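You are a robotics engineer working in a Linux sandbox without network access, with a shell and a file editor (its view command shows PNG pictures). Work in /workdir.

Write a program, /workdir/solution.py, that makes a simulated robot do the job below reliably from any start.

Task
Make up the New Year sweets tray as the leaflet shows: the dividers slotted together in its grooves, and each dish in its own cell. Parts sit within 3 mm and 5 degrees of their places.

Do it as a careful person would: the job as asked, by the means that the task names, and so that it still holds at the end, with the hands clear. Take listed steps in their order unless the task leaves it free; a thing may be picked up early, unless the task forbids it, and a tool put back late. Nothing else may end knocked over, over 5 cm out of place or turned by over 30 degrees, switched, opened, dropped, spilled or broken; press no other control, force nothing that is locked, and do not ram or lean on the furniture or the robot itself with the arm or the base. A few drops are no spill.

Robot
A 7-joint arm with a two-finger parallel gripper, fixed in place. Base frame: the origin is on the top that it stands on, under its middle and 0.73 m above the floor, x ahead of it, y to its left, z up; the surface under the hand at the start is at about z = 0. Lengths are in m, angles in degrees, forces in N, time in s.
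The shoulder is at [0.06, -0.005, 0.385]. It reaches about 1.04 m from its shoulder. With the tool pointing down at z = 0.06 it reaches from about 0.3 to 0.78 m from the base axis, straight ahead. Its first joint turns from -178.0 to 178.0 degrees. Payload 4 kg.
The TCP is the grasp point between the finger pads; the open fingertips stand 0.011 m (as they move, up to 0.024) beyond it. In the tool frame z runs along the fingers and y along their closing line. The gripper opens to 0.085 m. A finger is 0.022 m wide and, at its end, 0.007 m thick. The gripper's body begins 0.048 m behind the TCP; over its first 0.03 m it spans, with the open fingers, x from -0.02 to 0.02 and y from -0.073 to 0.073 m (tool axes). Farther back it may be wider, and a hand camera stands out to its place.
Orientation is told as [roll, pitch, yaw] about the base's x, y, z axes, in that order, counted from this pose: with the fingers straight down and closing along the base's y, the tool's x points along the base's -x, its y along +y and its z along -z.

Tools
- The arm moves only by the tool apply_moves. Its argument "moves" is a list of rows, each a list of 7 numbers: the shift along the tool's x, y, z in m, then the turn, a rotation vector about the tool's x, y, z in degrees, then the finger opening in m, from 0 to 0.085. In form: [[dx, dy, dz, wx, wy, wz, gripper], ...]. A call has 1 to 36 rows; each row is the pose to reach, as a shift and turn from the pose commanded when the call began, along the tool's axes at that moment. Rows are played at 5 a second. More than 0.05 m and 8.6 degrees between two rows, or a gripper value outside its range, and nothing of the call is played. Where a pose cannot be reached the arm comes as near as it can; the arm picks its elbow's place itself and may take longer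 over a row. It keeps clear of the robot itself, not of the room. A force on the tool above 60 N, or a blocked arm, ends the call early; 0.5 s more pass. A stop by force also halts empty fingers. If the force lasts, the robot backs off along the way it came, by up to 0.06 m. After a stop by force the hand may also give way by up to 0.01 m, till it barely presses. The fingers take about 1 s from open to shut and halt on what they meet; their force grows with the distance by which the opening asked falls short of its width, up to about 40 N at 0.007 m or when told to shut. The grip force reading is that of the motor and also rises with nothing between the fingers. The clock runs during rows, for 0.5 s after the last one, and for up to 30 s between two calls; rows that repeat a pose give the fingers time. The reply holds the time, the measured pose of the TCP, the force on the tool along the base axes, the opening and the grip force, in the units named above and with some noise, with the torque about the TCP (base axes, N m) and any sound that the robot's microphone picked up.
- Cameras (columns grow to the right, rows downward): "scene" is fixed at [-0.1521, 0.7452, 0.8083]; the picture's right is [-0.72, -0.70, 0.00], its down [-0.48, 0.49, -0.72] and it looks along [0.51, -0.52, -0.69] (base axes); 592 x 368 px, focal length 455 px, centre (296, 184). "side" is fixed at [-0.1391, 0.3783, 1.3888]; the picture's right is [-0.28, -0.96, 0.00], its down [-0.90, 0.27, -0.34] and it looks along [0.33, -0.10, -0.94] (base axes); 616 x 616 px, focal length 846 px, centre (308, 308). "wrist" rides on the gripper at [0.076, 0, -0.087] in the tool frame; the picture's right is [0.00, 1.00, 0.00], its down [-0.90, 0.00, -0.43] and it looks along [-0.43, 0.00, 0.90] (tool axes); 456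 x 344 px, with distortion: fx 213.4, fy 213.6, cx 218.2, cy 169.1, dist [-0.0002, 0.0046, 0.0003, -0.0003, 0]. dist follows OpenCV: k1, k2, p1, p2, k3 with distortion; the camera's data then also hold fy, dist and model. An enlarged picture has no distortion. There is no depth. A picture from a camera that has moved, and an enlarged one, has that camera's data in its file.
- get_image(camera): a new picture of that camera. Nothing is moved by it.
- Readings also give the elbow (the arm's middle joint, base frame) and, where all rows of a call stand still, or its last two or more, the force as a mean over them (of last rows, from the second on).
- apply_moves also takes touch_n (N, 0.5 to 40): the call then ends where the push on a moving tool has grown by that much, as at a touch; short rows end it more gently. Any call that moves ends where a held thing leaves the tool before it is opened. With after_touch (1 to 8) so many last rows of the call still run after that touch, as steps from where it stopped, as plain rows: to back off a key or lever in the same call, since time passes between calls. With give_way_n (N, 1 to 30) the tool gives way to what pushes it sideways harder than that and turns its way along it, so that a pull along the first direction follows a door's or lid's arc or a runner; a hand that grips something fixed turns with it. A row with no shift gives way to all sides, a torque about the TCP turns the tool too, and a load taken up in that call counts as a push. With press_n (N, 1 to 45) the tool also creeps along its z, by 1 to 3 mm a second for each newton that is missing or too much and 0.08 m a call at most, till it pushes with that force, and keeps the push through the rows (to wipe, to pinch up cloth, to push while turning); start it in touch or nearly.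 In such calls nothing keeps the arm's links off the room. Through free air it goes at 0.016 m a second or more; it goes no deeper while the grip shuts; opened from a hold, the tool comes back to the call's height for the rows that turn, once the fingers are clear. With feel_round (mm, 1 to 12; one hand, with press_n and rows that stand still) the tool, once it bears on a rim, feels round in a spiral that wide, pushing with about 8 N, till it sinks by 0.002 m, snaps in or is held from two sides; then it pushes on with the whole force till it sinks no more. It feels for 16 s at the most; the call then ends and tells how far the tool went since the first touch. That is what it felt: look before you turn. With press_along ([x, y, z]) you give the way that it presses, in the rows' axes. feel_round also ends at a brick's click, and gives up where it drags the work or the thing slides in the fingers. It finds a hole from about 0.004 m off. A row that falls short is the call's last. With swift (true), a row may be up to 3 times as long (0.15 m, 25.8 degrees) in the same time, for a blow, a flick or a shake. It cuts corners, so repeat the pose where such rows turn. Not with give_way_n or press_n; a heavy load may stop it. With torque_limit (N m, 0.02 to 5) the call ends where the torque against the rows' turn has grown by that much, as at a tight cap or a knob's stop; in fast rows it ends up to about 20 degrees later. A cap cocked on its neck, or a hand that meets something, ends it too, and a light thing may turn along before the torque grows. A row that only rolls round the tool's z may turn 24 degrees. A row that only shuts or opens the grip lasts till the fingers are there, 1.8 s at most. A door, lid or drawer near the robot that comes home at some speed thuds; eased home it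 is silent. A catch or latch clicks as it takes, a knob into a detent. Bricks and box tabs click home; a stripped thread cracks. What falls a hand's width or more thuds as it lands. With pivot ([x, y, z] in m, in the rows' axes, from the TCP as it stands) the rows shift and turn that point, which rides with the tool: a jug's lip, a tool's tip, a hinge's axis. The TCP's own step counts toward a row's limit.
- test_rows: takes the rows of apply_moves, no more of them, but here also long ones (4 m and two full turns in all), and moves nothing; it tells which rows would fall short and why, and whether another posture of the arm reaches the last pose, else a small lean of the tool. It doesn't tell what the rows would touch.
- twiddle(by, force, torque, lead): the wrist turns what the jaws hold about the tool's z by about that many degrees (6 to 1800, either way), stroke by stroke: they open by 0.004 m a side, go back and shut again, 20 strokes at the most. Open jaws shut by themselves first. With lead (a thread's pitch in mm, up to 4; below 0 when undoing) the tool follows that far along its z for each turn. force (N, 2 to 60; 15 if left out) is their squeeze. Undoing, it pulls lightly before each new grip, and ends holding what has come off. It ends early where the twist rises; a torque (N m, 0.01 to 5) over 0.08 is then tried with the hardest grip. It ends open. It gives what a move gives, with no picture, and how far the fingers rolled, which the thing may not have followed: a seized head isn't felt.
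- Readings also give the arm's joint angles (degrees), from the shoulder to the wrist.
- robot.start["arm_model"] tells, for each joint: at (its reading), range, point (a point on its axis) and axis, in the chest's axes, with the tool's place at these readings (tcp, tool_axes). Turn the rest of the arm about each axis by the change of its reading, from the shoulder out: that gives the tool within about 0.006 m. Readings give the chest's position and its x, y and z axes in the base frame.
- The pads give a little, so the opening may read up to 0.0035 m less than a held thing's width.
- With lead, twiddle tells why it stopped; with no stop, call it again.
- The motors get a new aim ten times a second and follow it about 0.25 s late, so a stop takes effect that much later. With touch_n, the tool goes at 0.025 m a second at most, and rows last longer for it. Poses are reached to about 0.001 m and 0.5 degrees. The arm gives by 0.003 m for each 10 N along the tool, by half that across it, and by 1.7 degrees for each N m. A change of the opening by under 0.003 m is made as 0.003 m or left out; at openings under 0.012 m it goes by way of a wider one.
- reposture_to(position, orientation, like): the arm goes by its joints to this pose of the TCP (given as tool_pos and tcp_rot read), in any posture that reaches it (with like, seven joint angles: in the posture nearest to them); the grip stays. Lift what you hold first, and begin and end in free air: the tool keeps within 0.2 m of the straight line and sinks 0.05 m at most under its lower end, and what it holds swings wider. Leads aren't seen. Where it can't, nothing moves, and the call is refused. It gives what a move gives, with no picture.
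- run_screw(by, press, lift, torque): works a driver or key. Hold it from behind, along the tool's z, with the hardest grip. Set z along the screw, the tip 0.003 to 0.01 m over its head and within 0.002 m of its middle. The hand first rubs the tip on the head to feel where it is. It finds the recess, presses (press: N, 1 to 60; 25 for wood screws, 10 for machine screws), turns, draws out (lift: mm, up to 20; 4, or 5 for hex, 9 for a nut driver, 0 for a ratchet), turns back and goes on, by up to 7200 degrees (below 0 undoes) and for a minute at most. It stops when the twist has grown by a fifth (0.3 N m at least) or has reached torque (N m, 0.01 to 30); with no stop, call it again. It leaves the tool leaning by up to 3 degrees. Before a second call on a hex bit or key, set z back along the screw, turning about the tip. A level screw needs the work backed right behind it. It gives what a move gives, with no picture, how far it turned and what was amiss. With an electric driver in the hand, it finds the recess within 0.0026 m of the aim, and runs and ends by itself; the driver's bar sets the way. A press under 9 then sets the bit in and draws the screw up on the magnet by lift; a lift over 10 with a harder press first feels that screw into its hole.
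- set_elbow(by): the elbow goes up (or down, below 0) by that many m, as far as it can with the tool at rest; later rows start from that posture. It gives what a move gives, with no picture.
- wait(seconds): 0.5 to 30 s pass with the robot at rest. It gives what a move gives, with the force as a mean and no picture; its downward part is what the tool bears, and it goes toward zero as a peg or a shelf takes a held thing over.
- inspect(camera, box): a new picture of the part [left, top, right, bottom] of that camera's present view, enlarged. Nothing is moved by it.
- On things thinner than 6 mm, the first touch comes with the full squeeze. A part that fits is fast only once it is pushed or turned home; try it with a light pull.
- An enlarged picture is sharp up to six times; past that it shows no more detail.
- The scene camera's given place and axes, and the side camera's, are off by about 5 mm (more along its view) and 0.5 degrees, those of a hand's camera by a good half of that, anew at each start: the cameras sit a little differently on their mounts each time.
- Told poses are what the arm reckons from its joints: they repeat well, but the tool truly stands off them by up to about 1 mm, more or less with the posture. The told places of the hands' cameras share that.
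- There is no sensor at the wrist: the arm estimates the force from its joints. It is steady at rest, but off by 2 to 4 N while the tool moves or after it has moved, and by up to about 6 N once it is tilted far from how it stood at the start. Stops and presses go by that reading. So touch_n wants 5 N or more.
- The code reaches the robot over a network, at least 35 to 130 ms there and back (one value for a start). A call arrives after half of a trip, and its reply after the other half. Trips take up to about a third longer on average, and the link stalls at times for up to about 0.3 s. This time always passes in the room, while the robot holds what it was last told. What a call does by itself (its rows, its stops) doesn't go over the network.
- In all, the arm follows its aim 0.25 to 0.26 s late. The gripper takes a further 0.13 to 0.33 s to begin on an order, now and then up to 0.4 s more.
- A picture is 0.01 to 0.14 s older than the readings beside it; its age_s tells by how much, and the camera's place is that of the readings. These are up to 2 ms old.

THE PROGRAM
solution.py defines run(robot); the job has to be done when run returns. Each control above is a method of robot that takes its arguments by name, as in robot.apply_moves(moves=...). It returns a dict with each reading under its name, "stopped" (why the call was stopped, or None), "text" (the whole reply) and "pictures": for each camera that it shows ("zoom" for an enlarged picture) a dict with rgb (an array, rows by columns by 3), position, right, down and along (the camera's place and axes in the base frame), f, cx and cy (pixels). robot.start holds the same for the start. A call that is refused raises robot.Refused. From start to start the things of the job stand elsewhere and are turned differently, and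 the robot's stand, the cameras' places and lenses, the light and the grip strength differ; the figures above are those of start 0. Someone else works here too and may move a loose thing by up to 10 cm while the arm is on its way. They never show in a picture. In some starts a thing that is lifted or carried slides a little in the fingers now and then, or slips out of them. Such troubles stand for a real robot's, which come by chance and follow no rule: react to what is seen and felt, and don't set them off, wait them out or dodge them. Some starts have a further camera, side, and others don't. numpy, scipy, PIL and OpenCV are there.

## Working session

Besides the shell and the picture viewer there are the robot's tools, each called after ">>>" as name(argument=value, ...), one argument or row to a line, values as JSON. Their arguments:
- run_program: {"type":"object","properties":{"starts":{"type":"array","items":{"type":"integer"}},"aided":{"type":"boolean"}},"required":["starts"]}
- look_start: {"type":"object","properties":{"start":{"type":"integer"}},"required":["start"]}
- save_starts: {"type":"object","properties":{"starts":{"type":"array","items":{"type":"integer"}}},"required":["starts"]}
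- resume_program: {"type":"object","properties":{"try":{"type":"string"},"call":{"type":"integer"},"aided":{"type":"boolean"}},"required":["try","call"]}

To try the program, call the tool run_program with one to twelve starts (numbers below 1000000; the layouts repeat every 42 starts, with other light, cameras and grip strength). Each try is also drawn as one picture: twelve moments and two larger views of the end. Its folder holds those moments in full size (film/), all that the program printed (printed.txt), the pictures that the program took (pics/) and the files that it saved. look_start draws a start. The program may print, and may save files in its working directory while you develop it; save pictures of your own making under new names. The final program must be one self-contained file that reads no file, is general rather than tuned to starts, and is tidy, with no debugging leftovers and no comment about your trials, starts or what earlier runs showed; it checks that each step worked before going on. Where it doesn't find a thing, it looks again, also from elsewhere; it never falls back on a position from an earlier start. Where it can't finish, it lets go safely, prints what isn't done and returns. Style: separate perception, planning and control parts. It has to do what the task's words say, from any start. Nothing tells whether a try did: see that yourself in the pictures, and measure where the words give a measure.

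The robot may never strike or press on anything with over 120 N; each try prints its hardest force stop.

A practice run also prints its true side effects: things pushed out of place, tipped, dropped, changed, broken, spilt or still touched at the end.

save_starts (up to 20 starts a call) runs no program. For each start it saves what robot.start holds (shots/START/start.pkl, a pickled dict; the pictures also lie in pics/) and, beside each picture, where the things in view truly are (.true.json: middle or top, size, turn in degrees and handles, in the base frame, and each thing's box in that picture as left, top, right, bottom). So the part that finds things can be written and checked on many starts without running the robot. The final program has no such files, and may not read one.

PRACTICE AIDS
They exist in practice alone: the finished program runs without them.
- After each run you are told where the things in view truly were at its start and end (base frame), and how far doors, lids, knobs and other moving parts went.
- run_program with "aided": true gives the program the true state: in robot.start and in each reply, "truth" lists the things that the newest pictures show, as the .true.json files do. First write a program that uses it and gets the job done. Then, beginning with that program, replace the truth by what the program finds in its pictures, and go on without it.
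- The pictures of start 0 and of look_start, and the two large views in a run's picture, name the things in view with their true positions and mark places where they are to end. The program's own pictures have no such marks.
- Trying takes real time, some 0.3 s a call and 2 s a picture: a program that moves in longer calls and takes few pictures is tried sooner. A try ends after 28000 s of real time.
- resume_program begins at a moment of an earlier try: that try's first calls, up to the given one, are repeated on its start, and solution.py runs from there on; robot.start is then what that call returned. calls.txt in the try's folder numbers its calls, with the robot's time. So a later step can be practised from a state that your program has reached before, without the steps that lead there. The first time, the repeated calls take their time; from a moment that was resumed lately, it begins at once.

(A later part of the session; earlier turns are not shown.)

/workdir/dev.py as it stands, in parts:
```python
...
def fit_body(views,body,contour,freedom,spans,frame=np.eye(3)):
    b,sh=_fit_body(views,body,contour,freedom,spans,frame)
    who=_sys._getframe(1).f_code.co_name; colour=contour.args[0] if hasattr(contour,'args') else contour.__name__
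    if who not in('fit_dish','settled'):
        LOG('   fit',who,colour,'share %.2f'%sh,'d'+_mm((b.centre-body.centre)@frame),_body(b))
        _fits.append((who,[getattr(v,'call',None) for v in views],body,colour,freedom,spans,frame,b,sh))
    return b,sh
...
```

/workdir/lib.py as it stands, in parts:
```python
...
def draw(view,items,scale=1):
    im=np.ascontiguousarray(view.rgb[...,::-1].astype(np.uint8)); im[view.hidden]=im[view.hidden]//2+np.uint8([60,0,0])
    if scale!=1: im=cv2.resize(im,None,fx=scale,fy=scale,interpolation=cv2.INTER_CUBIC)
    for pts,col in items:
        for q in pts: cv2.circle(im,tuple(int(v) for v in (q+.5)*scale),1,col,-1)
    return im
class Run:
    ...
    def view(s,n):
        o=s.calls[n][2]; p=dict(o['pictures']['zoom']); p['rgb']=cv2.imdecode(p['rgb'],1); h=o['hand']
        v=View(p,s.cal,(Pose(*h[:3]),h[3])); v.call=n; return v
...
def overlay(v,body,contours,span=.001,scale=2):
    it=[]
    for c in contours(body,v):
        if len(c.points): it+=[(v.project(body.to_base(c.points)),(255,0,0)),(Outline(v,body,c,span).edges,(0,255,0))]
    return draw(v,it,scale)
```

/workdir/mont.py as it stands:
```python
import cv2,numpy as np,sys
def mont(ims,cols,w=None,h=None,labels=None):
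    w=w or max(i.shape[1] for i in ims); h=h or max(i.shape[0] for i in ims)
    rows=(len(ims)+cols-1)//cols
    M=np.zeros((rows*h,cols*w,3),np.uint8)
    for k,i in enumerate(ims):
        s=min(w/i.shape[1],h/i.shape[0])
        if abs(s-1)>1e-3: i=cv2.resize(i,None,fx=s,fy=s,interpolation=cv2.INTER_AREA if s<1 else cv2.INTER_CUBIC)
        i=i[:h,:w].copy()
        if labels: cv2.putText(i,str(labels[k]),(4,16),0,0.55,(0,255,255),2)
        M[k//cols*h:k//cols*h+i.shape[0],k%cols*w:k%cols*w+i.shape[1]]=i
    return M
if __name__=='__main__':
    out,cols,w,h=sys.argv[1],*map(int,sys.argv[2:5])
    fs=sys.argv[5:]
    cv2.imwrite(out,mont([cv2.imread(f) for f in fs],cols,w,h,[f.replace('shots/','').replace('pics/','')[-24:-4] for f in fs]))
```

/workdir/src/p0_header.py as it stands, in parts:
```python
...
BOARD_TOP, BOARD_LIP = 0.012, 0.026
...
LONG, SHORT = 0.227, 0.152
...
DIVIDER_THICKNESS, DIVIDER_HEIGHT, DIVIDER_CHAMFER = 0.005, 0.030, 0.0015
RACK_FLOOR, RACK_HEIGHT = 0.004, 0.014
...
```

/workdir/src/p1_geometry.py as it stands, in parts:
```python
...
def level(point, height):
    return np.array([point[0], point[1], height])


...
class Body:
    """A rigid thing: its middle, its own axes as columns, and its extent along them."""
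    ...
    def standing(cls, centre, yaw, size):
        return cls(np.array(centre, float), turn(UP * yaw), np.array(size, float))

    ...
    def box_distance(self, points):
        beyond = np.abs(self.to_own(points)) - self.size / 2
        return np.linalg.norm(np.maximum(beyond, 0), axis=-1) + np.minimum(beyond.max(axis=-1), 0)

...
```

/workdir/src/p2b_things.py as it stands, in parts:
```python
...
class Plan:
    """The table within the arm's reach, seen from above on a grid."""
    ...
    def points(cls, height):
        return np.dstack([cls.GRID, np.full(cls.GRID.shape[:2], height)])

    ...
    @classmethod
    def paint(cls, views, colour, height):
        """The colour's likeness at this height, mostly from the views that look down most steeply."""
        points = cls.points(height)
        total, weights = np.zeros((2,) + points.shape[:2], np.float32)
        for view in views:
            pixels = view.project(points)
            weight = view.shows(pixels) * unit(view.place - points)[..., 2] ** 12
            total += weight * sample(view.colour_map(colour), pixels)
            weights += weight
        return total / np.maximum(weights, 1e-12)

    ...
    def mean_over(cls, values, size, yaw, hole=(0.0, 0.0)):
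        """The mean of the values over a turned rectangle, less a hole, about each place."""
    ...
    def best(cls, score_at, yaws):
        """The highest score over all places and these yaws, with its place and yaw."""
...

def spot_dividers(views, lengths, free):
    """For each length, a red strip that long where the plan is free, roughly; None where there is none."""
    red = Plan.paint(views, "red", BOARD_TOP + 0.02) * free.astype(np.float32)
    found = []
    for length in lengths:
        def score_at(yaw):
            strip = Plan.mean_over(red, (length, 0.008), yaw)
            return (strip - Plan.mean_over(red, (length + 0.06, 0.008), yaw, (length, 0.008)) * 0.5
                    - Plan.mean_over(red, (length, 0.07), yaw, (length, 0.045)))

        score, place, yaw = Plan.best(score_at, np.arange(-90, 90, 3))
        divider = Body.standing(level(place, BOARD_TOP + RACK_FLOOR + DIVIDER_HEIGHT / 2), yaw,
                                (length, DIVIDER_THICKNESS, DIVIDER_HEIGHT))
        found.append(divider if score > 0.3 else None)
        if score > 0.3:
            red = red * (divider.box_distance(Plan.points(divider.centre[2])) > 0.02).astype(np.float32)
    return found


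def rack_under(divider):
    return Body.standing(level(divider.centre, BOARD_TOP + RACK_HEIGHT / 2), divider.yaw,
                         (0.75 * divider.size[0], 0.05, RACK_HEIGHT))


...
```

```bash
cd /workdir && cat > sm.sh <<'EOF'
#!/bin/sh
# short summary of a run's log
grep -E '^>> (place|survey|set_level|put_back|recover)|SETB|offset|top_break|misfit|real|Error|stopped|leav|left|REFUS' "$@" | sed -e 's/^ *//' -e 's/find_top_break/tb/' -e 's/misfit/mf/' -e 's/>> place/\n>>/' | cut -c1-220 | tr '\n' ';' | sed 's/;;/\n/g'; echo
EOF
chmod +x sm.sh; ./sm.sh runs/017_start4/log.txt; ./sm.sh runs/017_start33/log.txt; grep -h -E '^#' runs/017_start*/log.txt | grep -E 'w[0-9.]+/[0-9]+ +[a-z]' | sed -E 's/.*w[0-9.]+\/[0-9]+ +//' | grep -v -E '^(long|short|yello|green|white|blue|pink|purpl)' | cut -c1-200 | sort | uniq -c | sort -rn | head
```

```text
>> survey
>> 0;offset 0 127.38;!! SETBACK there is no room to take it;>> recover;offset 0 127.36;!! SETBACK there is no room to take it;>> recover;offset 0 127.29;#49 t89 n5 [439.2 218.9 102.0] [-0.2,0.1,-89.9] F[1,0,0] w0.0/34 stopped in row 5: the held thing left the tool; the commanded pose is now the measured one long[441,243,31]y-90;!! SETBACK it slipped out of the fingers;>> recover;>> survey;offset 1 260.88;offset yellow 223.38;offset green 433.92;offset white 270.85;offset blue 421.59;offset pink 249.72;offset purple 422.48;offset 0 127.90;tb -4.60;mf 0.84;mf 0.33;#85 t156 n13T [314.5 215.7 69.3] [0.0,0.2,-90.4] F[1,3,1] w4.9/39 stopped in row 11: TOUCH long[314,245,54]y-90t8;#86 t157 n8T [314.5 215.8 69.1] [0.2,-0.1,-90.4] F[0,1,2] w4.9/39 stopped in row 4: TOUCH ;>> set_level 0;#88 t163 n16T [325.9 215.3 88.4] [0.1,-0.8,-89.8] F[0,0,1] w4.9/40 stopped in row 14: TOUCH long[325,245,69]y-90;tb 0.00;mf 1.05;mf 0.54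;mf 0.55;mf 1.20;offset 0 1.16
>> 1;offset 1 264.47;tb -1.30;mf 0.57;mf 0.34;#128 t225 n13T [330.8 282.8 60.9] [0.4,0.0,179.7] F[-1,0,1] w4.9/39 stopped in row 13: TOUCH long[313,245,39]y-90 short[314,282,39]y0 short[370,-35,31]y0;offset 1 1.45
>> 2;>> survey;offset 0 1.19;offset 1 1.45;offset yellow 225.68;offset green 439.69;offset white 267.68;offset blue 438.61;offset pink 249.65;offset purple 418.40;offset 2 249.52;tb -0.10;mf 0.31;#171 t296 n13T [329.6 208.0 60.3] [-0.2,-0.4,179.8] F[0,1,0] w4.9/39 stopped in row 13: TOUCH short[314,208,39]y0;offset 2 1.69
>> yellow;offset yellow 224.72;!! SETBACK it isn't where it was;>> recover;offset yellow 214.80;offset yellow 1.46
>> green;offset green 432.38;#234 t405 n15T [350.3 244.3 72.2] [-0.1,0.2,-134.9] F[-1,1,1] w55.6/34 stopped in row 15: TOUCH green[350,245,46]y43;offset green 0.39
>> white;offset white 270.41;#260 t449 n15T [350.7 168.7 72.2] [0.0,-0.4,-134.9] F[-1,0,0] w55.6/34 stopped in row 15: TOUCH white[351,170,46]y-90;offset white 1.30
>> blue;offset blue 439.90;offset blue 155.06;offset blue 149.35;#321 t561 n5 [215.7 455.0 108.3] [0.0,0.2,-119.9] F[0,0,-1] w45.8/0 stopped in row 4: the held thing left the tool; the commanded pose is now the measured one blue[217,456,34]y53;!! SETBACK it slipped out of the fingers;>> recover;offset blue 148.88;offset blue 1.16
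>> pink;offset pink 249.25;offset pink 0.29
>> purple;offset purple 418.08;#391 t684 n15T [275.5 169.6 71.5] [-0.3,0.5,-134.7] F[1,1,1] w55.3/41 stopped in row 15: TOUCH purpl[276,171,46]y152;offset purple 1.06;real 829 cpu 35;
>> survey
>> 0;offset 0 126.81;tb 0.00;mf 0.61;mf 0.53;mf 0.33;offset 0 2.01
>> 1;offset 1 322.44;!! SETBACK there is no room to take it;>> recover;offset 1 322.49;tb -0.50;mf 0.49;offset 1 0.71
>> 2;offset 2 191.83;!! SETBACK there is no room to take it;>> recover;offset 2 191.27;!! SETBACK there is no room to take it;>> recover;offset 2 191.19;!! SETBACK there is no room to take it;>> recover;offset 2 191.09;!! SETBACK there is no room to take it;>> recover;offset 2 190.89;!! SETBACK there is no room to take it;>> recover;offset 2 191.09;tb -0.30;mf 0.29;#145 t235 n13T [330.4 258.0 87.0] [0.0,-0.6,179.2] F[1,-1,2] w4.7/25 stopped in row 4: TOUCH short[314,259,68]y-1t1 short[313,332,39]y0;>> set_level 2;#147 t240 n16T [329.8 269.6 88.6] [0.2,0.2,179.6] F[0,-1,2] w4.7/24 stopped in row 14: TOUCH short[313,270,69]y0 short[313,332,39]y0;tb -0.40;mf 1.11;mf 0.17;#154 t248 n13T [330.4 258.1 86.9] [0.0,-0.1,179.0] F[0,-2,1] w4.7/25 stopped in row 4: TOUCH short[314,259,68]y-1t3 short[313,332,39]y0;>> set_level 2;#156 t253 n16T [329.7 270.5 88.4] [0.1,0.9,178.9] F[0,-1,2] w4.7/24 stopped in row 14: TOUCH short[314,271,69]y-1 short[313,332,39]y0;tb -0.20;mf 0.51;mf 0.56;mf 0.31;#165 t263 n13T [330.7 258.7 87.1] [0.1,0.6,179.0] F[0,-2,0] w4.7/24 stopped in row 4: TOUCH short[314,259,68]y-1t1 short[313,332,39]y0;>> set_level 2;#167 t269 n16T [330.1 270.0 88.3] [-0.1,1.1,179.0] F[0,-1,2] w4.7/24 stopped in row 14: TOUCH short[314,271,69]y-1 short[313,332,39]y0;tb 0.10;mf 0.34;#172 t274 n13T [330.1 258.1 85.9] [-0.2,0.7,178.9] F[0,0,1] w4.7/25 stopped in row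 4: TOUCH short[314,259,68]y-1t2 short[313,332,39]y0;>> set_level 2;#174 t279 n16T [329.8 270.5 87.8] [0.2,1.6,178.9] F[0,-1,1] w4.7/25 stopped in row 14: TOUCH short[314,271,69]y-1 short[313,332,39]y0;tb -0.30;mf 0.72;mf 0.06;offset 2 0.62
>> yellow;offset yellow 316.07;#207 t334 n15T [349.9 369.5 72.4] [-0.2,5.1,-134.8] F[-1,-2,2] w55.1/22 stopped in row 15: TOUCH yello[350,371,46]y-141;offset yellow 1.34
>> green;offset green 516.21;#234 t383 n15T [429.1 -78.5 52.1] [-0.4,44.8,119.7] F[1,0,2] w54.7/26 stopped in row 15: TOUCH green[434,-85,34]y44;offset green 389.18;#253 t417 n15T [350.6 293.5 72.0] [0.0,0.3,-135.0] F[0,-1,2] w55.4/24 stopped in row 15: TOUCH green[351,294,46]y89;offset green 0.41
>> white;offset white 279.93;#279 t461 n15T [349.9 219.8 72.5] [-0.1,-0.4,-135.2] F[-1,-2,3] w55.4/22 stopped in row 15: TOUCH white[350,220,46]y-89;offset white 0.83
>> blue;offset blue 282.64;#305 t507 n15T [276.2 370.9 72.6] [0.0,0.1,-135.0] F[0,-1,2] w54.7/27 stopped in row 15: TOUCH blue[275,371,46]y99;offset blue 1.38
>> pink;offset pink 249.17;#331 t553 n15T [277.1 296.2 72.3] [-0.2,-4.9,-135.0] F[0,-1,2] w55.4/23 stopped in row 15: TOUCH pink[276,295,46]y-90;offset pink 0.37
>> purple;offset purple 389.44;offset purple 1.13;real 751 cpu 20;
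      3 stopped in row 14: TOUCH short[314,271,69]y-1 short[313,332,39]y0
      2 stopped in row 4: TOUCH short[314,259,68]y-1t1 short[313,332,39]y0
      1 stopped in row 5: the held thing left the tool; the commanded pose is now the measured one long[441,243,31]y-90
      1 stopped in row 4: the held thing left the tool; the commanded pose is now the measured one blue[217,456,34]y53
      1 stopped in row 4: TOUCH short[314,259,68]y-1t3 short[313,332,39]y0
      1 stopped in row 4: TOUCH short[314,259,68]y-1t2 short[313,332,39]y0
      1 stopped in row 4: TOUCH 
      1 stopped in row 15: TOUCH yello[350,371,46]y-141
      1 stopped in row 15: TOUCH white[351,170,46]y-90
      1 stopped in row 15: TOUCH white[350,220,46]y-89
```

```bash
cd /workdir && grep -v -E '^#[0-9]+ insp $' runs/017_start4/log.txt | sed -n '/^#4[4-9] /,/^#52 /p;/^#7[0-9] /,/^#90 /p' | cut -c1-190 | head -60; grep -n -E 'yello\[' runs/017_start4/log.txt | cut -c1-170 | head -5;  grep -B8 -A3 "isn't where" runs/017_start4/log.txt | cut -c1-170
```

```text
#44 insp  
   fit locate divider_contours share 0.86 d[0.1 0.0 1.1] [440.0 244.1 30.6] y-89.94 t0.1@-90 err[0.0 -0.9 -0.4] true y-90 t0
   offset 0 127.29
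>> move 0
>> pick 0
#45 t83 n11 [440.2 218.9 86.7] [-0.2,0.0,-89.9] F[0,-1,0] w30.1/0  
#46 insp  
   fit pick divider_contours share 1.00 d[-0.0 -0.5 0.0] [439.6 244.1 30.6] y-89.93 t0.1@-90 err[-0.4 -0.9 -0.4] true y-90 t0
>> take 0
#47 t86 n9T [439.6 219.3 51.7] [-0.2,0.0,-89.9] F[0,1,0] w30.1/0  
#48 t88 n3 [440.1 219.2 51.7] [-0.1,0.1,-89.9] F[3,1,-1] w4.9/39  long[439,245,31]y-90
#49 t89 n5 [439.2 218.9 102.0] [-0.2,0.1,-89.9] F[1,0,0] w0.0/34 stopped in row 5: the held thing left the tool; the commanded pose is now the measured one long[441,243,31]y-90
!! SETBACK it slipped out of the fingers
>> recover
#50 t90 n5 [439.7 219.0 136.7] [-0.2,0.1,-89.9] F[-1,-1,-1] w0.0/34  
>> locate 0
#51 t94 n11 [438.2 243.8 230.7] [0.1,-0.2,-44.9] F[0,0,0] w85.1/0  
#52 insp  
#70 t133 n7 [444.1 236.5 181.3] [0.3,0.2,135.0] F[2,0,0] w85.1/0  
#71 insp  
#72 insp  
   fit locate divider_contours share 0.78 d[-2.1 -3.5 -0.5] [440.5 238.1 30.5] y-89.94 t0.2@-90 err[-0.5 -4.9 -0.5] true y-90 t0
   offset 0 127.90
>> move 0
>> pick 0
#73 t140 n23 [440.7 213.1 86.3] [0.1,0.0,-89.9] F[1,-1,1] w29.7/0  
#74 insp  
   fit pick divider_contours share 0.85 d[-0.0 -0.3 -0.0] [440.2 238.1 30.5] y-89.91 t0.2@-90 err[-0.8 -4.9 -0.5] true y-90 t0
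>> take 0
#75 t142 n8T [440.2 213.3 50.6] [0.1,0.0,-89.9] F[1,0,0] w29.7/0  
#76 t144 n3 [440.2 213.3 51.1] [0.1,0.0,-90.0] F[1,0,0] w4.9/39  long[440,243,31]y-90
#77 t146 n5 [440.3 213.0 101.8] [0.1,0.0,-90.0] F[0,0,0] w4.9/39  long[440,243,81]y-90
#78 t148 n7 [313.2 219.1 160.2] [0.1,0.0,-90.0] F[1,0,0] w4.9/40  long[313,249,140]y-90
#79 insp  
>> check_tray
   fit fit_tray tray_contours share 0.89 d[-0.1 -0.0 0.0] [312.9 244.4 33.0] y0.07 t0.0@0 err[-0.1 -0.6 0.0] true y-90 t0
>> measure_held
#80 insp  
   fit measure_held divider_contours share 0.91 d[-0.0 -1.4 0.0] [311.8 243.9 139.6] y-89.74 t0.2@-90 err[-1.2 -5.1 -0.4] true y-90 t0
   find_top_break -4.60
>> insert 0
#81 t149 n5 [313.9 214.7 105.9] [0.1,0.0,-90.0] F[1,1,0] w4.9/40  long[313,244,86]y-90
#82 t151 n4T [314.1 214.8 93.0] [0.1,0.0,-89.9] F[0,1,1] w4.9/40  long[313,244,73]y-90
   misfit 0.84
#83 t152 n2 [315.0 215.2 105.7] [0.1,-0.4,-90.4] F[1,2,-1] w4.9/40  long[315,245,86]y-90
#84 t153 n4T [314.1 214.9 92.9] [0.0,-0.4,-90.3] F[2,0,0] w4.9/39  long[314,244,73]y-90
   misfit 0.33
#85 t156 n13T [314.5 215.7 69.3] [0.0,0.2,-90.4] F[1,3,1] w4.9/39 stopped in row 11: TOUCH long[314,245,54]y-90t8
#86 t157 n8T [314.5 215.8 69.1] [0.2,-0.1,-90.4] F[0,1,2] w4.9/39 stopped in row 4: TOUCH 
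>> set_level 0
#87 t160 n9 [326.4 214.7 120.0] [0.0,-0.3,-89.8] F[1,2,0] w4.9/39  long[326,244,105]y-90t8
#88 t163 n16T [325.9 215.3 88.4] [0.1,-0.8,-89.8] F[0,0,1] w4.9/40 stopped in row 14: TOUCH long[325,245,69]y-90
#89 t165 n4 [326.4 214.2 114.7] [0.0,0.4,-90.3] F[0,0,0] w4.9/39  long[326,244,96]y-90t1
>> measure_held
#90 insp  
342:#189 t326 n19 [429.9 529.1 94.8] [0.0,-0.2,-134.9] F[1,-1,-1] w70.0/0  yello[380,533,34]y-94
367:#203 t350 n3 [378.7 531.4 59.9] [0.1,-0.1,-104.8] F[0,-1,0] w54.2/41  yello[379,533,34]y-94
368:#204 t351 n5 [379.3 532.2 110.2] [0.2,-0.1,-104.8] F[0,0,-2] w54.2/41  yello[379,534,84]y-94
369:#205 t354 n9 [350.3 318.7 126.3] [-0.2,-0.2,-135.0] F[1,0,-1] w54.2/41  yello[351,320,101]y-124
374:#207 t355 n3 [350.7 319.1 111.8] [0.0,0.6,-135.0] F[0,1,0] w54.2/41  yello[352,320,86]y-124t1
   offset yellow 224.72
>> move yellow
>> choose_move yellow
#188 test every row is in reach 
>> pick yellow
#189 t326 n19 [429.9 529.1 94.8] [0.0,-0.2,-134.9] F[1,-1,-1] w70.0/0  yello[380,533,34]y-94
#190 insp  
   fit pick yellow share 0.14 d[1.4 -0.6 0.0] [431.3 529.0 34.0] y0.00 t0.0@0 err[51.3 -4.0 0.0] true y-94 t0
!! SETBACK it isn't where it was
>> recover
#191 t327 n5 [430.4 529.4 130.7] [0.0,-0.1,-134.9] F[1,0,-1] w70.0/0  
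>> locate yellow
```

```bash
cd /workdir && grep -E 'calibrate|check_tray black|fit_tray|fit locate divider|fit pick divider|fit measure_held divider|spot_div' runs/017_start33/log.txt | cut -c1-330 | head -40; python3 - <<'EOF'
exec(open('/workdir/lib.py').read())
for n in ['017_start4','017_start33','016_start3']:
    R=Run(n); print(R.cal.mount[:3]*1e3,np.degrees(R.cal.mount[3:]))
EOF
```

```text
   calibrate [312.9 295.7 33.0] y-0.08 t0.0@0 err[-0.1 0.7 0.0] true y-90 t0
   spot_dividers ['[440.0 300.0 31.0] y-90.00 t0.0@0 err[0.0 5.0 0.0] true y-90 t0', '[368.0 16.0 31.0] y0.00 t0.0@0 err[-2.0 1.0 0.0] true y0 t0', '[372.0 80.0 31.0] y0.00 t0.0@0 err[2.0 5.0 0.0] true y0 t0']
   fit locate divider_contours share 0.84 d[4.2 -0.7 -0.6] [439.3 295.8 30.4] y-90.11 t0.1@90 err[-0.7 0.8 -0.6] true y-90 t0
   fit pick divider_contours share 0.97 d[-0.0 0.6 0.0] [439.9 295.8 30.4] y-89.96 t0.1@90 err[-0.1 0.8 -0.6] true y-90 t0
   fit fit_tray tray_contours share 0.94 d[0.1 -0.1 0.0] [313.0 295.6 33.0] y-0.11 t0.0@0 err[-0.0 0.6 0.0] true y-90 t0
   fit measure_held divider_contours share 0.92 d[-0.0 -0.1 0.0] [313.0 295.6 139.1] y-90.14 t0.1@90 err[-0.0 1.6 -0.9] true y-90 t0
   fit fit_tray tray_contours share 0.98 d[-0.1 -0.1 0.0] [312.8 295.5 33.0] y-0.06 t0.0@0 err[-0.2 0.5 0.0] true y-90 t0
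   fit locate divider_contours share 0.86 d[2.2 -1.0 0.4] [312.2 293.7 38.9] y-90.05 t0.1@-3 err[-0.8 -1.3 -0.1] true y-90 t0
   fit locate divider_contours share 0.97 d[0.8 -0.3 -1.4] [368.8 15.7 29.6] y-0.02 t0.1@180 err[-1.2 0.7 -1.4] true y0 t0
   fit locate divider_contours share 0.97 d[0.3 -0.0 0.3] [369.1 15.7 30.0] y-0.03 t0.2@180 err[-0.9 0.7 -1.0] true y0 t0
   fit pick divider_contours share 0.93 d[0.0 -0.7 0.0] [369.1 15.0 30.0] y-0.14 t0.2@180 err[-0.9 0.0 -1.0] true y0 t0
   fit fit_tray tray_contours share 0.94 d[-0.1 -0.4 0.0] [312.8 295.1 33.0] y-0.02 t0.0@0 err[-0.2 0.1 0.0] true y-90 t0
   fit measure_held divider_contours share 0.80 d[-0.0 -0.0 -0.0] [312.4 333.0 139.4] y1.05 t0.1@-43 err[-0.6 0.0 -0.6] true y0 t0
   fit fit_tray tray_contours share 0.99 d[-0.0 0.3 0.0] [312.8 295.4 33.0] y-0.02 t0.0@0 err[-0.2 0.4 0.0] true y-90 t0
   fit locate divider_contours share 0.97 d[0.3 0.8 1.4] [313.1 333.0 38.9] y-0.36 t0.2@-23 err[0.1 1.0 -0.1] true y0 t0
   fit locate divider_contours share 0.85 d[-0.0 -4.2 -1.5] [372.0 75.8 29.5] y-0.09 t0.1@180 err[2.0 0.8 -1.5] true y0 t0
   fit locate divider_contours share 0.92 d[-2.0 -0.1 -0.0] [369.9 75.7 29.5] y-0.08 t0.0@-0 err[-0.1 0.7 -1.5] true y0 t0
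   fit locate divider_contours share 0.93 d[-0.7 -0.2 0.2] [369.2 75.6 29.8] y-0.08 t0.0@-180 err[-0.8 0.6 -1.2] true y0 t0
   fit locate divider_contours share 0.92 d[0.4 0.2 0.1] [369.7 75.8 29.9] y-0.08 t0.0@-1 err[-0.3 0.8 -1.1] true y0 t0
   fit locate divider_contours share 0.96 d[-0.6 0.0 -0.1] [369.1 75.8 29.8] y-0.08 t0.3@180 err[-0.9 0.8 -1.2] true y0 t0
   fit locate divider_contours share 0.97 d[0.3 -0.1 0.3] [369.5 75.7 30.1] y-0.10 t0.2@180 err[-0.5 0.7 -0.9] true y0 t0
   fit pick divider_contours share 0.93 d[-0.0 -1.0 -0.0] [369.4 74.8 30.1] y-0.11 t0.2@180 err[-0.6 -0.2 -0.9] true y0 t0
   fit fit_tray tray_contours share 0.91 d[0.5 0.2 0.0] [313.3 295.6 33.0] y-0.10 t0.0@0 err[0.3 0.6 0.0] true y-90 t0
   fit measure_held divider_contours share 0.85 d[-0.0 0.2 0.0] [312.8 258.4 139.4] y0.61 t0.2@-152 err[-0.2 0.4 -1.6] true y0 t0
   fit measure_held divider_contours share 0.80 d[-0.0 -0.4 0.0] [312.9 269.5 96.0] y0.16 t0.8@13 err[-0.1 -0.5 0.0] true y-1 t1
   fit measure_held divider_contours share 0.75 d[0.0 0.0 0.0] [313.6 269.4 94.1] y-0.31 t1.1@21 err[-0.4 -0.6 0.1] true y-1 t1
   fit measure_held divider_contours share 0.75 d[0.0 -0.2 -0.0] [312.9 269.2 93.9] y0.59 t0.7@63 err[-1.1 -0.8 -0.1] true y0 t1
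   fit measure_held divider_contours share 0.80 d[0.0 0.7 0.0] [313.3 269.8 94.5] y-0.59 t0.7@-28 err[-0.7 -0.2 0.5] true y-1 t1
   fit fit_tray tray_contours share 1.00 d[-0.4 0.0 0.0] [312.9 295.6 33.0] y-0.01 t0.0@0 err[-0.1 0.6 0.0] true y-90 t0
   fit locate divider_contours share 0.94 d[1.0 0.5 -0.3] [313.3 258.3 38.7] y-0.22 t0.2@36 err[0.3 0.3 -0.3] true y0 t0
   fit fit_tray tray_contours share 1.00 d[-0.2 -0.6 0.0] [312.7 295.1 33.0] y-0.03 t0.0@0 err[-0.3 0.1 0.0] true y-90 t0
   fit fit_tray tray_contours share 0.90 d[0.2 0.4 0.0] [312.9 295.4 33.0] y-0.08 t0.0@0 err[-0.1 0.4 0.0] true y-90 t0
   fit fit_tray tray_contours share 0.95 d[0.1 0.5 0.0] [313.0 296.0 33.0] y-0.09 t0.0@0 err[0.0 1.0 0.0] true y-90 t0
   fit fit_tray tray_contours share 0.85 d[0.5 -1.0 0.0] [313.5 295.0 33.0] y0.01 t0.0@0 err[0.5 -0.0 0.0] true y-90 t0
   fit fit_tray tray_contours share 0.79 d[-0.1 1.0 0.0] [313.5 295.9 33.0] y-0.03 t0.0@0 err[0.5 0.9 0.0] true y-90 t0
   fit fit_tray tray_contours share 0.81 d[-0.5 0.1 0.0] [313.0 296.0 33.0] y-0.05 t0.0@0 err[-0.0 1.0 0.0] true y-90 t0
   fit fit_tray tray_contours share 0.96 d[-0.0 -0.5 0.0] [313.0 295.5 33.0] y-0.03 t0.0@0 err[-0.0 0.5 0.0] true y-90 t0
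   fit locate divider_contours share 0.84 d[-0.0 0.8 0.3] [312.9 293.7 39.2] y-89.97 t0.1@23 err[-0.1 -1.3 0.2] true y-90 t0
   fit locate divider_contours share 0.85 d[-0.2 0.3 -0.2] [312.9 333.3 38.7] y-0.32 t0.1@-117 err[-0.1 0.3 -0.3] true y0 t0
   fit locate divider_contours share 0.89 d[-0.2 -0.2 -0.4] [313.1 258.0 38.3] y-0.15 t0.2@39 err[0.1 0.0 -0.7] true y0 t0
[0.63 2.57 8.3 ] [0.02 0.22 0.  ]
[-0.64 -0.83  0.91] [-0.15 -0.19 -0.05]
[ 0.26  4.1  -5.73] [-0.07  0.26 -0.58]
```

```bash
cd /workdir && cat > t12.py <<'EOF'
exec(open('lib.py').read())
ims=[]
for name in ['017_start33','017_start4']:
  R=Run(name)
  for f in R.fits:
    if f[0]=='measure_held' and 'div' in f[3]:
        v=R.view(f[1][0]); ims.append(overlay(v,f[7],divider_contours,scale=1))
cv2.imwrite('v/a.png',mont(ims[:5]+ims[-4:],3,560,422))
EOF
python3 t12.py
```

```text
(no output)
```

View /workdir/v/a.png

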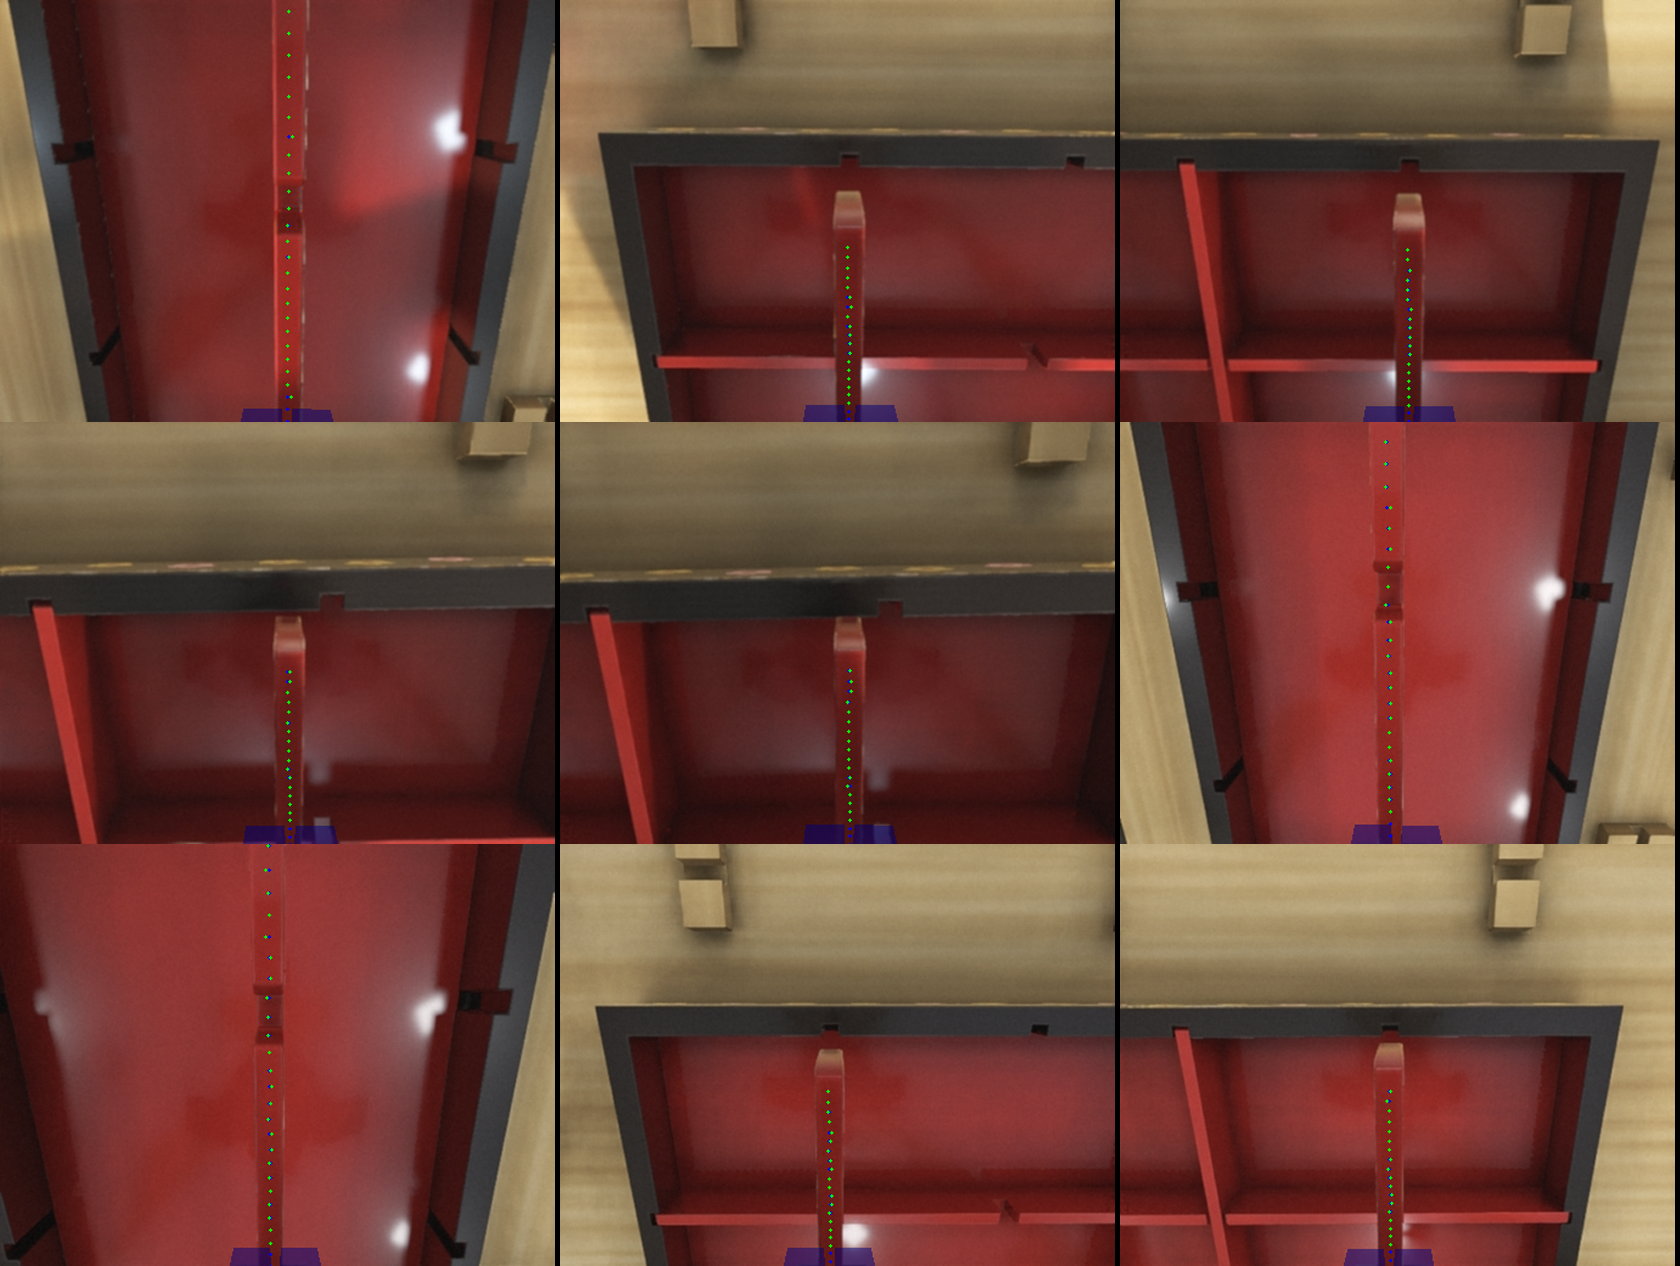

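```bash
cd /workdir && grep -A14 '^>> place 2' runs/017_start4/log.txt | cut -c1-250; grep spot_div runs/017_start4/log.txt | cut -c1-300;  grep -A45 '^>> place blue' runs/017_start4/log.txt | grep -v insp | cut -c1-200
```

```text
>> place 2
>> locate 2
#139 t242 n7 [327.3 432.3 180.7] [-0.1,-0.1,-45.0] F[0,-1,-1] w85.1/0  
#140 insp  
#141 insp  
#142 t248 n24 [327.9 431.7 181.0] [-0.3,-0.1,167.3] F[-1,1,-1] w85.1/0  
#143 t249 n7 [327.5 432.1 181.1] [0.0,0.0,135.1] F[1,0,-1] w85.1/0  
#144 insp  
#145 insp  
   fit locate divider_contours share 0.11 d[4.5 -3.0 -3.6] [332.9 429.8 27.4] y11.08 t5.0@-170 err[18.9 147.8 -11.6] true y0 t0
>> survey
#146 t252 n9 [396.0 634.4 259.5] [-6.0,-5.4,110.3] F[0,0,0] w85.1/0  
#147 insp  
#148 t254 n9 [413.1 444.4 261.8] [0.0,0.0,110.1] F[1,1,0] w85.1/0  
#149 insp  
   spot_dividers ['[440.0 244.0 31.0] y-90.00 t0.0@0 err[0.0 -1.0 0.0] true y-90 t0', '[372.0 28.0 31.0] y0.00 t0.0@0 err[2.0 3.0 0.0] true y0 t0', 'None']
   spot_dividers ['[444.0 236.0 31.0] y-90.00 t0.0@0 err[3.0 -7.0 0.0] true y-90 t0', '[372.0 24.0 31.0] y0.00 t0.0@0 err[2.0 -1.0 0.0] true y0 t0', '[328.0 432.0 31.0] y9.00 t0.0@0 err[-42.0 407.0 0.0] true y0 t0']
   spot_dividers ['[368.0 -32.0 31.0] y0.00 t0.0@0 err[-2.0 3.0 0.0] true y0 t0']
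>> place blue
>> locate blue
#270 t469 n17 [344.2 708.3 144.7] [-9.1,-4.0,135.6] F[1,1,1] w85.1/0  
#273 t474 n21 [344.4 709.1 146.4] [6.2,8.0,-74.4] F[1,0,1] w85.1/0  
#274 t476 n6 [344.5 708.8 144.5] [8.9,3.8,-44.6] F[1,1,1] w85.1/0  
   spot blue [348.4 729.0 28.0] y-0.71 t90.0@89 err[-0.6 -0.0 1.0] true y4 t89
   offset blue 439.90
>> move blue
>> choose_move blue
#277 test every row is in reach 
>> pick blue
#278 t480 n11 [349.5 717.2 71.4] [-1.4,15.1,-91.0] F[0,2,1] w70.3/0  
   fit pick blue share 0.58 d[-0.5 -0.8 0.0] [348.0 728.1 28.0] y-0.71 t90.0@89 err[-1.0 -0.9 1.0] true y4 t89
>> take blue
#280 t482 n8T [348.4 725.4 37.8] [-1.4,15.1,-91.0] F[1,0,1] w70.3/0  
#281 t485 n3 [348.4 725.5 38.2] [-1.5,15.1,-91.0] F[0,0,4] w54.9/41  blue[348,729,27]y4t89
#282 t486 n5 [348.0 725.6 87.7] [-1.4,15.1,-91.0] F[0,1,-1] w54.9/41  blue[347,729,77]y4t89
#283 t491 n19 [212.3 456.3 104.4] [1.4,15.1,-178.8] F[1,1,-1] w54.9/41  blue[216,456,94]y-85t89
>> measure_held blue
   fit measure_held blue share 0.73 d[-1.0 0.2 1.5] [214.4 455.9 92.5] y-89.27 t87.4@1 err[-1.6 -0.1 -1.5] true y-85 t89
>> set_down
#285 t493 n3 [213.8 456.8 92.2] [1.1,12.4,-178.8] F[-1,0,-1] w54.9/41  blue[217,456,81]y-95t92
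#286 t496 n15T [214.2 456.8 51.1] [1.1,12.5,-178.4] F[0,-1,2] w54.9/41  blue[218,456,40]y-94t91
>> let_go
#287 t498 n3 [214.2 456.8 50.8] [1.1,12.5,-178.4] F[0,0,1] w70.3/0  blue[217,452,40]y-79t89
#288 t499 n5 [206.3 457.1 84.5] [1.1,12.5,-178.4] F[0,0,0] w70.3/0  
>> locate blue
#289 t502 n11 [215.7 457.2 149.3] [0.0,0.0,134.9] F[0,1,0] w85.1/0  
#292 t508 n24 [215.4 456.1 148.9] [0.1,-0.2,-77.0] F[1,2,1] w85.1/0  
#293 t510 n7 [215.7 456.4 149.3] [-0.1,0.0,-45.3] F[0,-1,-1] w85.1/0  
   spot blue [217.3 451.5 40.0] y-88.55 t90.0@1 err[0.3 -0.5 0.0] true y-79 t89
   offset blue 155.06
>> move blue
>> choose_move blue
#296 test every row is in reach 
>> pick blue
```

```bash
cd /workdir && cat > t12.py <<'EOF'
exec(open('lib.py').read())
R=Run('017_start4')
S=[f for f in R.fits if f[0]=='spot' and len(f[1])==4]
ims=[]
for f in S[:2]:
    V=[R.view(n) for n in f[1]]
    ims+=[draw(v,[]) for v in V[1:]]
    red=Plan.paint(V,'red',.032); ims.append(cv2.cvtColor((red[::-1,::-1]*255).astype(np.uint8),cv2.COLOR_GRAY2BGR)[:,60:330])
cv2.imwrite('v/a.png',mont(ims,4,456,347))
EOF
python3 t12.py
```

```text
(no output)
```

View /workdir/v/a.png

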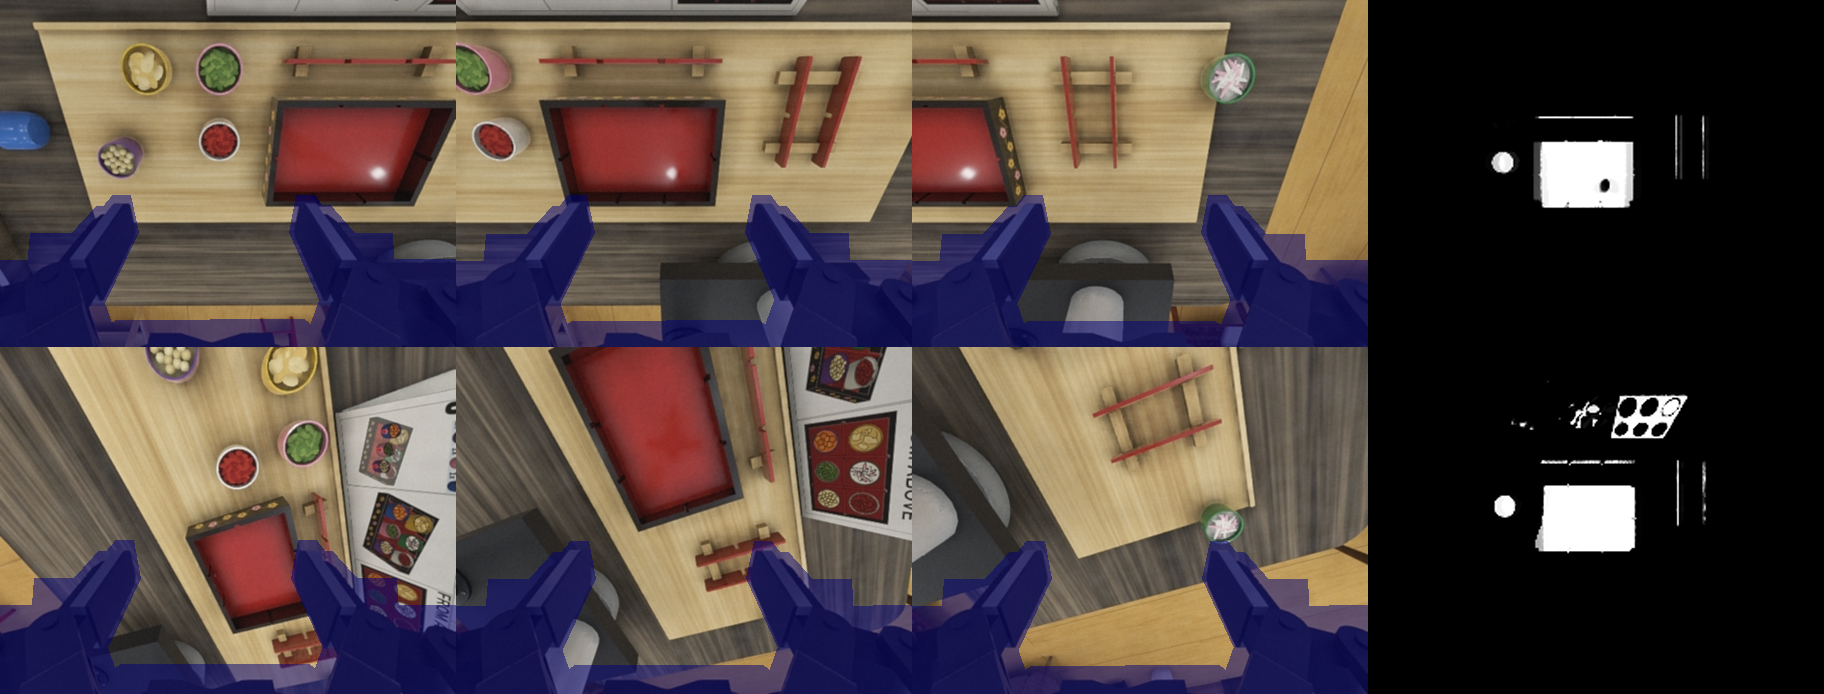

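```bash
cd /workdir
python3 - <<'EOF'
p='src/p2b_things.py'; s=open(p).read()
a=s.index('def spot_dividers'); b=s.index('def rack_under')
s=s[:a]+'''def spot_dividers(views, lengths, free):
    """For each length, a red strip that long where the plan is free, roughly; None where there is none."""
    heights = BOARD_TOP + RACK_FLOOR + DIVIDER_HEIGHT * np.array([0.1, 0.5, 0.9])
    red = np.mean([Plan.paint(views, "red", height, shift) for height in heights for shift in (-0.001, 0.001)], axis=0)
    red, found = (red * free).astype(np.float32), []
    for length in lengths:
        def score_at(yaw):
            middle = Plan.mean_over(red, (0.6 * length, 0.008), yaw)
            ends = Plan.mean_over(red, (length, 0.008), yaw, (0.6 * length, 0.008))
            return (np.minimum(middle, ends) - 0.5 * Plan.mean_over(red, (length + 0.06, 0.008), yaw, (length, 0.008))
                    - Plan.mean_over(red, (length, 0.07), yaw, (length, 0.045)))

        score, place, yaw = Plan.best(score_at, np.arange(-90, 90, 3))
        divider = Body.standing(level(place, heights[1]), yaw, (length, DIVIDER_THICKNESS, DIVIDER_HEIGHT))
        found.append(divider if score > 0.15 else None)
        red[divider.box_distance(Plan.points(heights[1])) < 0.02] = 0
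        SCORES.append(score)
    return found


'''+s[b:]
s=s.replace("def paint(cls, views, colour, height):","def paint(cls, views, colour, height, shift=0.0):").replace("        points = cls.points(height)\n","        points = cls.points(height) + (shift, shift, 0)\n")
open(p,'w').write(s)
EOF
cat > t14.py <<'EOF'
exec(open('lib.py').read())
for name in ['017_start4','017_start33','016_start3','016_start4']:
  R=Run(name)
  for f in R.fits:
    if f[0]=='spot' and len(f[1])==4:
        V=[R.view(n) for n in f[1]]; y0=.295 if '33' in name else .245; SCORES=[]
        free=(Body.standing((.313,y0,.033),0,(.165,.24,.042)).box_distance(Plan.points(.024))>.015)&(Plan.GRID[...,0]<.49)
        print(name,[None if d is None else (d.centre[:2]*1e3,d.yaw) for d in spot_dividers(V,(LONG,SHORT,SHORT,SHORT),free)],np.array(SCORES))
EOF
python3 t14.py | sed 's/array//g'
```

```text
017_start4 [(([440., 244.]), -89.99999999999999), (([316., 400.]), 66.0), (([368., -36.]), 0.0), (([368.,  28.]), 0.0)] [0.5  0.27 0.27 0.21]
017_start4 [(([448., 236.]), -89.99999999999999), (([372.,  24.]), 0.0), (([372., -40.]), 0.0), (([312., 404.]), 45.00000000000001)] [0.3  0.35 0.3  0.3 ]
017_start4 [(([280., 408.]), 36.0), (([368., -32.]), 0.0), None, None] [0.19 0.2  0.06 0.04]
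017_start33 [(([440., 300.]), -89.99999999999999), (([372.,  16.]), 0.0), (([292., 456.]), 72.0), (([372.,  80.]), 0.0)] [0.54 0.48 0.26 0.22]
016_start3 [(([440., 244.]), -89.99999999999999), (([368., -36.]), 0.0), (([368.,  28.]), 0.0), (([324., 400.]), 78.0)] [0.53 0.35 0.33 0.28]
016_start4 [(([440., 244.]), -89.99999999999999), (([368., -36.]), 0.0), (([304., 408.]), 48.00000000000001), (([368.,  28.]), 0.0)] [0.52 0.31 0.27 0.25]
```

```bash
cd /workdir && python3 - <<'EOF'
p='src/p2b_things.py'; s=open(p).read()
a=s.index('def spot_dividers'); b=s.index('def rack_under')
s=s[:a]+'''def divider_findings(views, length, free):
    """Standing dividers of this length that the views may show where the plan is free, as (certainty, divider)."""
    top = BOARD_TOP + RACK_FLOOR + DIVIDER_HEIGHT
    red = np.max([Plan.paint(views, "red", top - 0.003, shift) for shift in (-0.0015, 0, 0.0015)], axis=0)
    red = (red * free).astype(np.float32)

    def score_at(yaw):
        middle = Plan.mean_over(red, (0.6 * length, 0.008), yaw)
        ends = Plan.mean_over(red, (length, 0.008), yaw, (0.6 * length, 0.008))
        return (np.minimum(middle, ends) - Plan.mean_over(red, (length + 0.04, 0.008), yaw, (length, 0.008))
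                - Plan.mean_over(red, (length, 0.07), yaw, (length, 0.045)))

    for _ in range(3):
        score, place, yaw = Plan.best(score_at, np.arange(-90, 90, 3))
        guess = Body.standing(level(place, top - DIVIDER_HEIGHT / 2), yaw, (length, DIVIDER_THICKNESS, DIVIDER_HEIGHT))
        red[guess.box_distance(Plan.points(guess.centre[2])) < 0.02] = 0
        divider, share = fit_body(views, guess, divider_contours, (0.005, 0.005, 0, 0, 0, 3), (0.008, 0.004))
        SCORES.append((score,share))
        yield score * share, divider


def spot_dividers(views, lengths, free):
    """For each length, the likeliest divider where the plan is free; None where there is none."""
    findings = {length: sorted(divider_findings(views, length, free), key=lambda finding: -finding[0])
                for length in set(lengths)}
    found = []
    for length in lengths:
        found.append(next((divider for certainty, divider in findings[length] if certainty > 0.1
                           and all(other.box_distance(divider.centre) > 0.01 for other in found if other)), None))
    return found


'''+s[b:]
open(p,'w').write(s)
EOF
sed -i 's/np.array(SCORES)/np.array(SCORES).round(2).tolist()/; s/(d.centre\[:2\]\*1e3,d.yaw)/(d.centre[:2]*1e3).round().tolist()+[round(d.yaw)]/' t14.py; python3 t14.py
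```

```text
017_start4 [[440.0, 244.0, -90], [371.0, 24.0, 0], [371.0, -36.0, 0], None] [[0.67, 0.98], [0.31, 0.6], [0.26, 0.59], [0.5, 0.95], [0.41, 0.89], [0.4, 0.91]]
017_start4 [[441.0, 243.0, -90], [370.0, 24.0, 0], [370.0, -36.0, 0], None] [[0.69, 0.91], [0.29, 0.35], [0.28, 0.52], [0.51, 0.86], [0.49, 0.66], [0.46, 0.54]]
017_start4 [[328.0, -36.0, 0], None, None, None] [[0.27, 0.57], [0.22, 0.22], [0.02, 0.22], [0.36, 0.87], [0.33, 0.2], [0.03, 0.23]]
017_start33 [[440.0, 295.0, -90], [370.0, 15.0, 0], [370.0, 76.0, 0], None] [[0.74, 0.96], [0.41, 0.67], [0.31, 0.65], [0.69, 0.93], [0.51, 0.91], [0.43, 0.95]]
016_start3 [[439.0, 247.0, -90], [371.0, 26.0, 0], [371.0, -34.0, 0], None] [[0.73, 0.44], [0.36, 0.62], [0.36, 0.66], [0.65, 0.95], [0.63, 0.93], [0.43, 0.4]]
016_start4 [[440.0, 244.0, -90], [370.0, 24.0, 0], [370.0, -36.0, 0], None] [[0.69, 0.43], [0.32, 0.72], [0.29, 0.58], [0.56, 0.93], [0.46, 0.9], [0.41, 0.45]]
```

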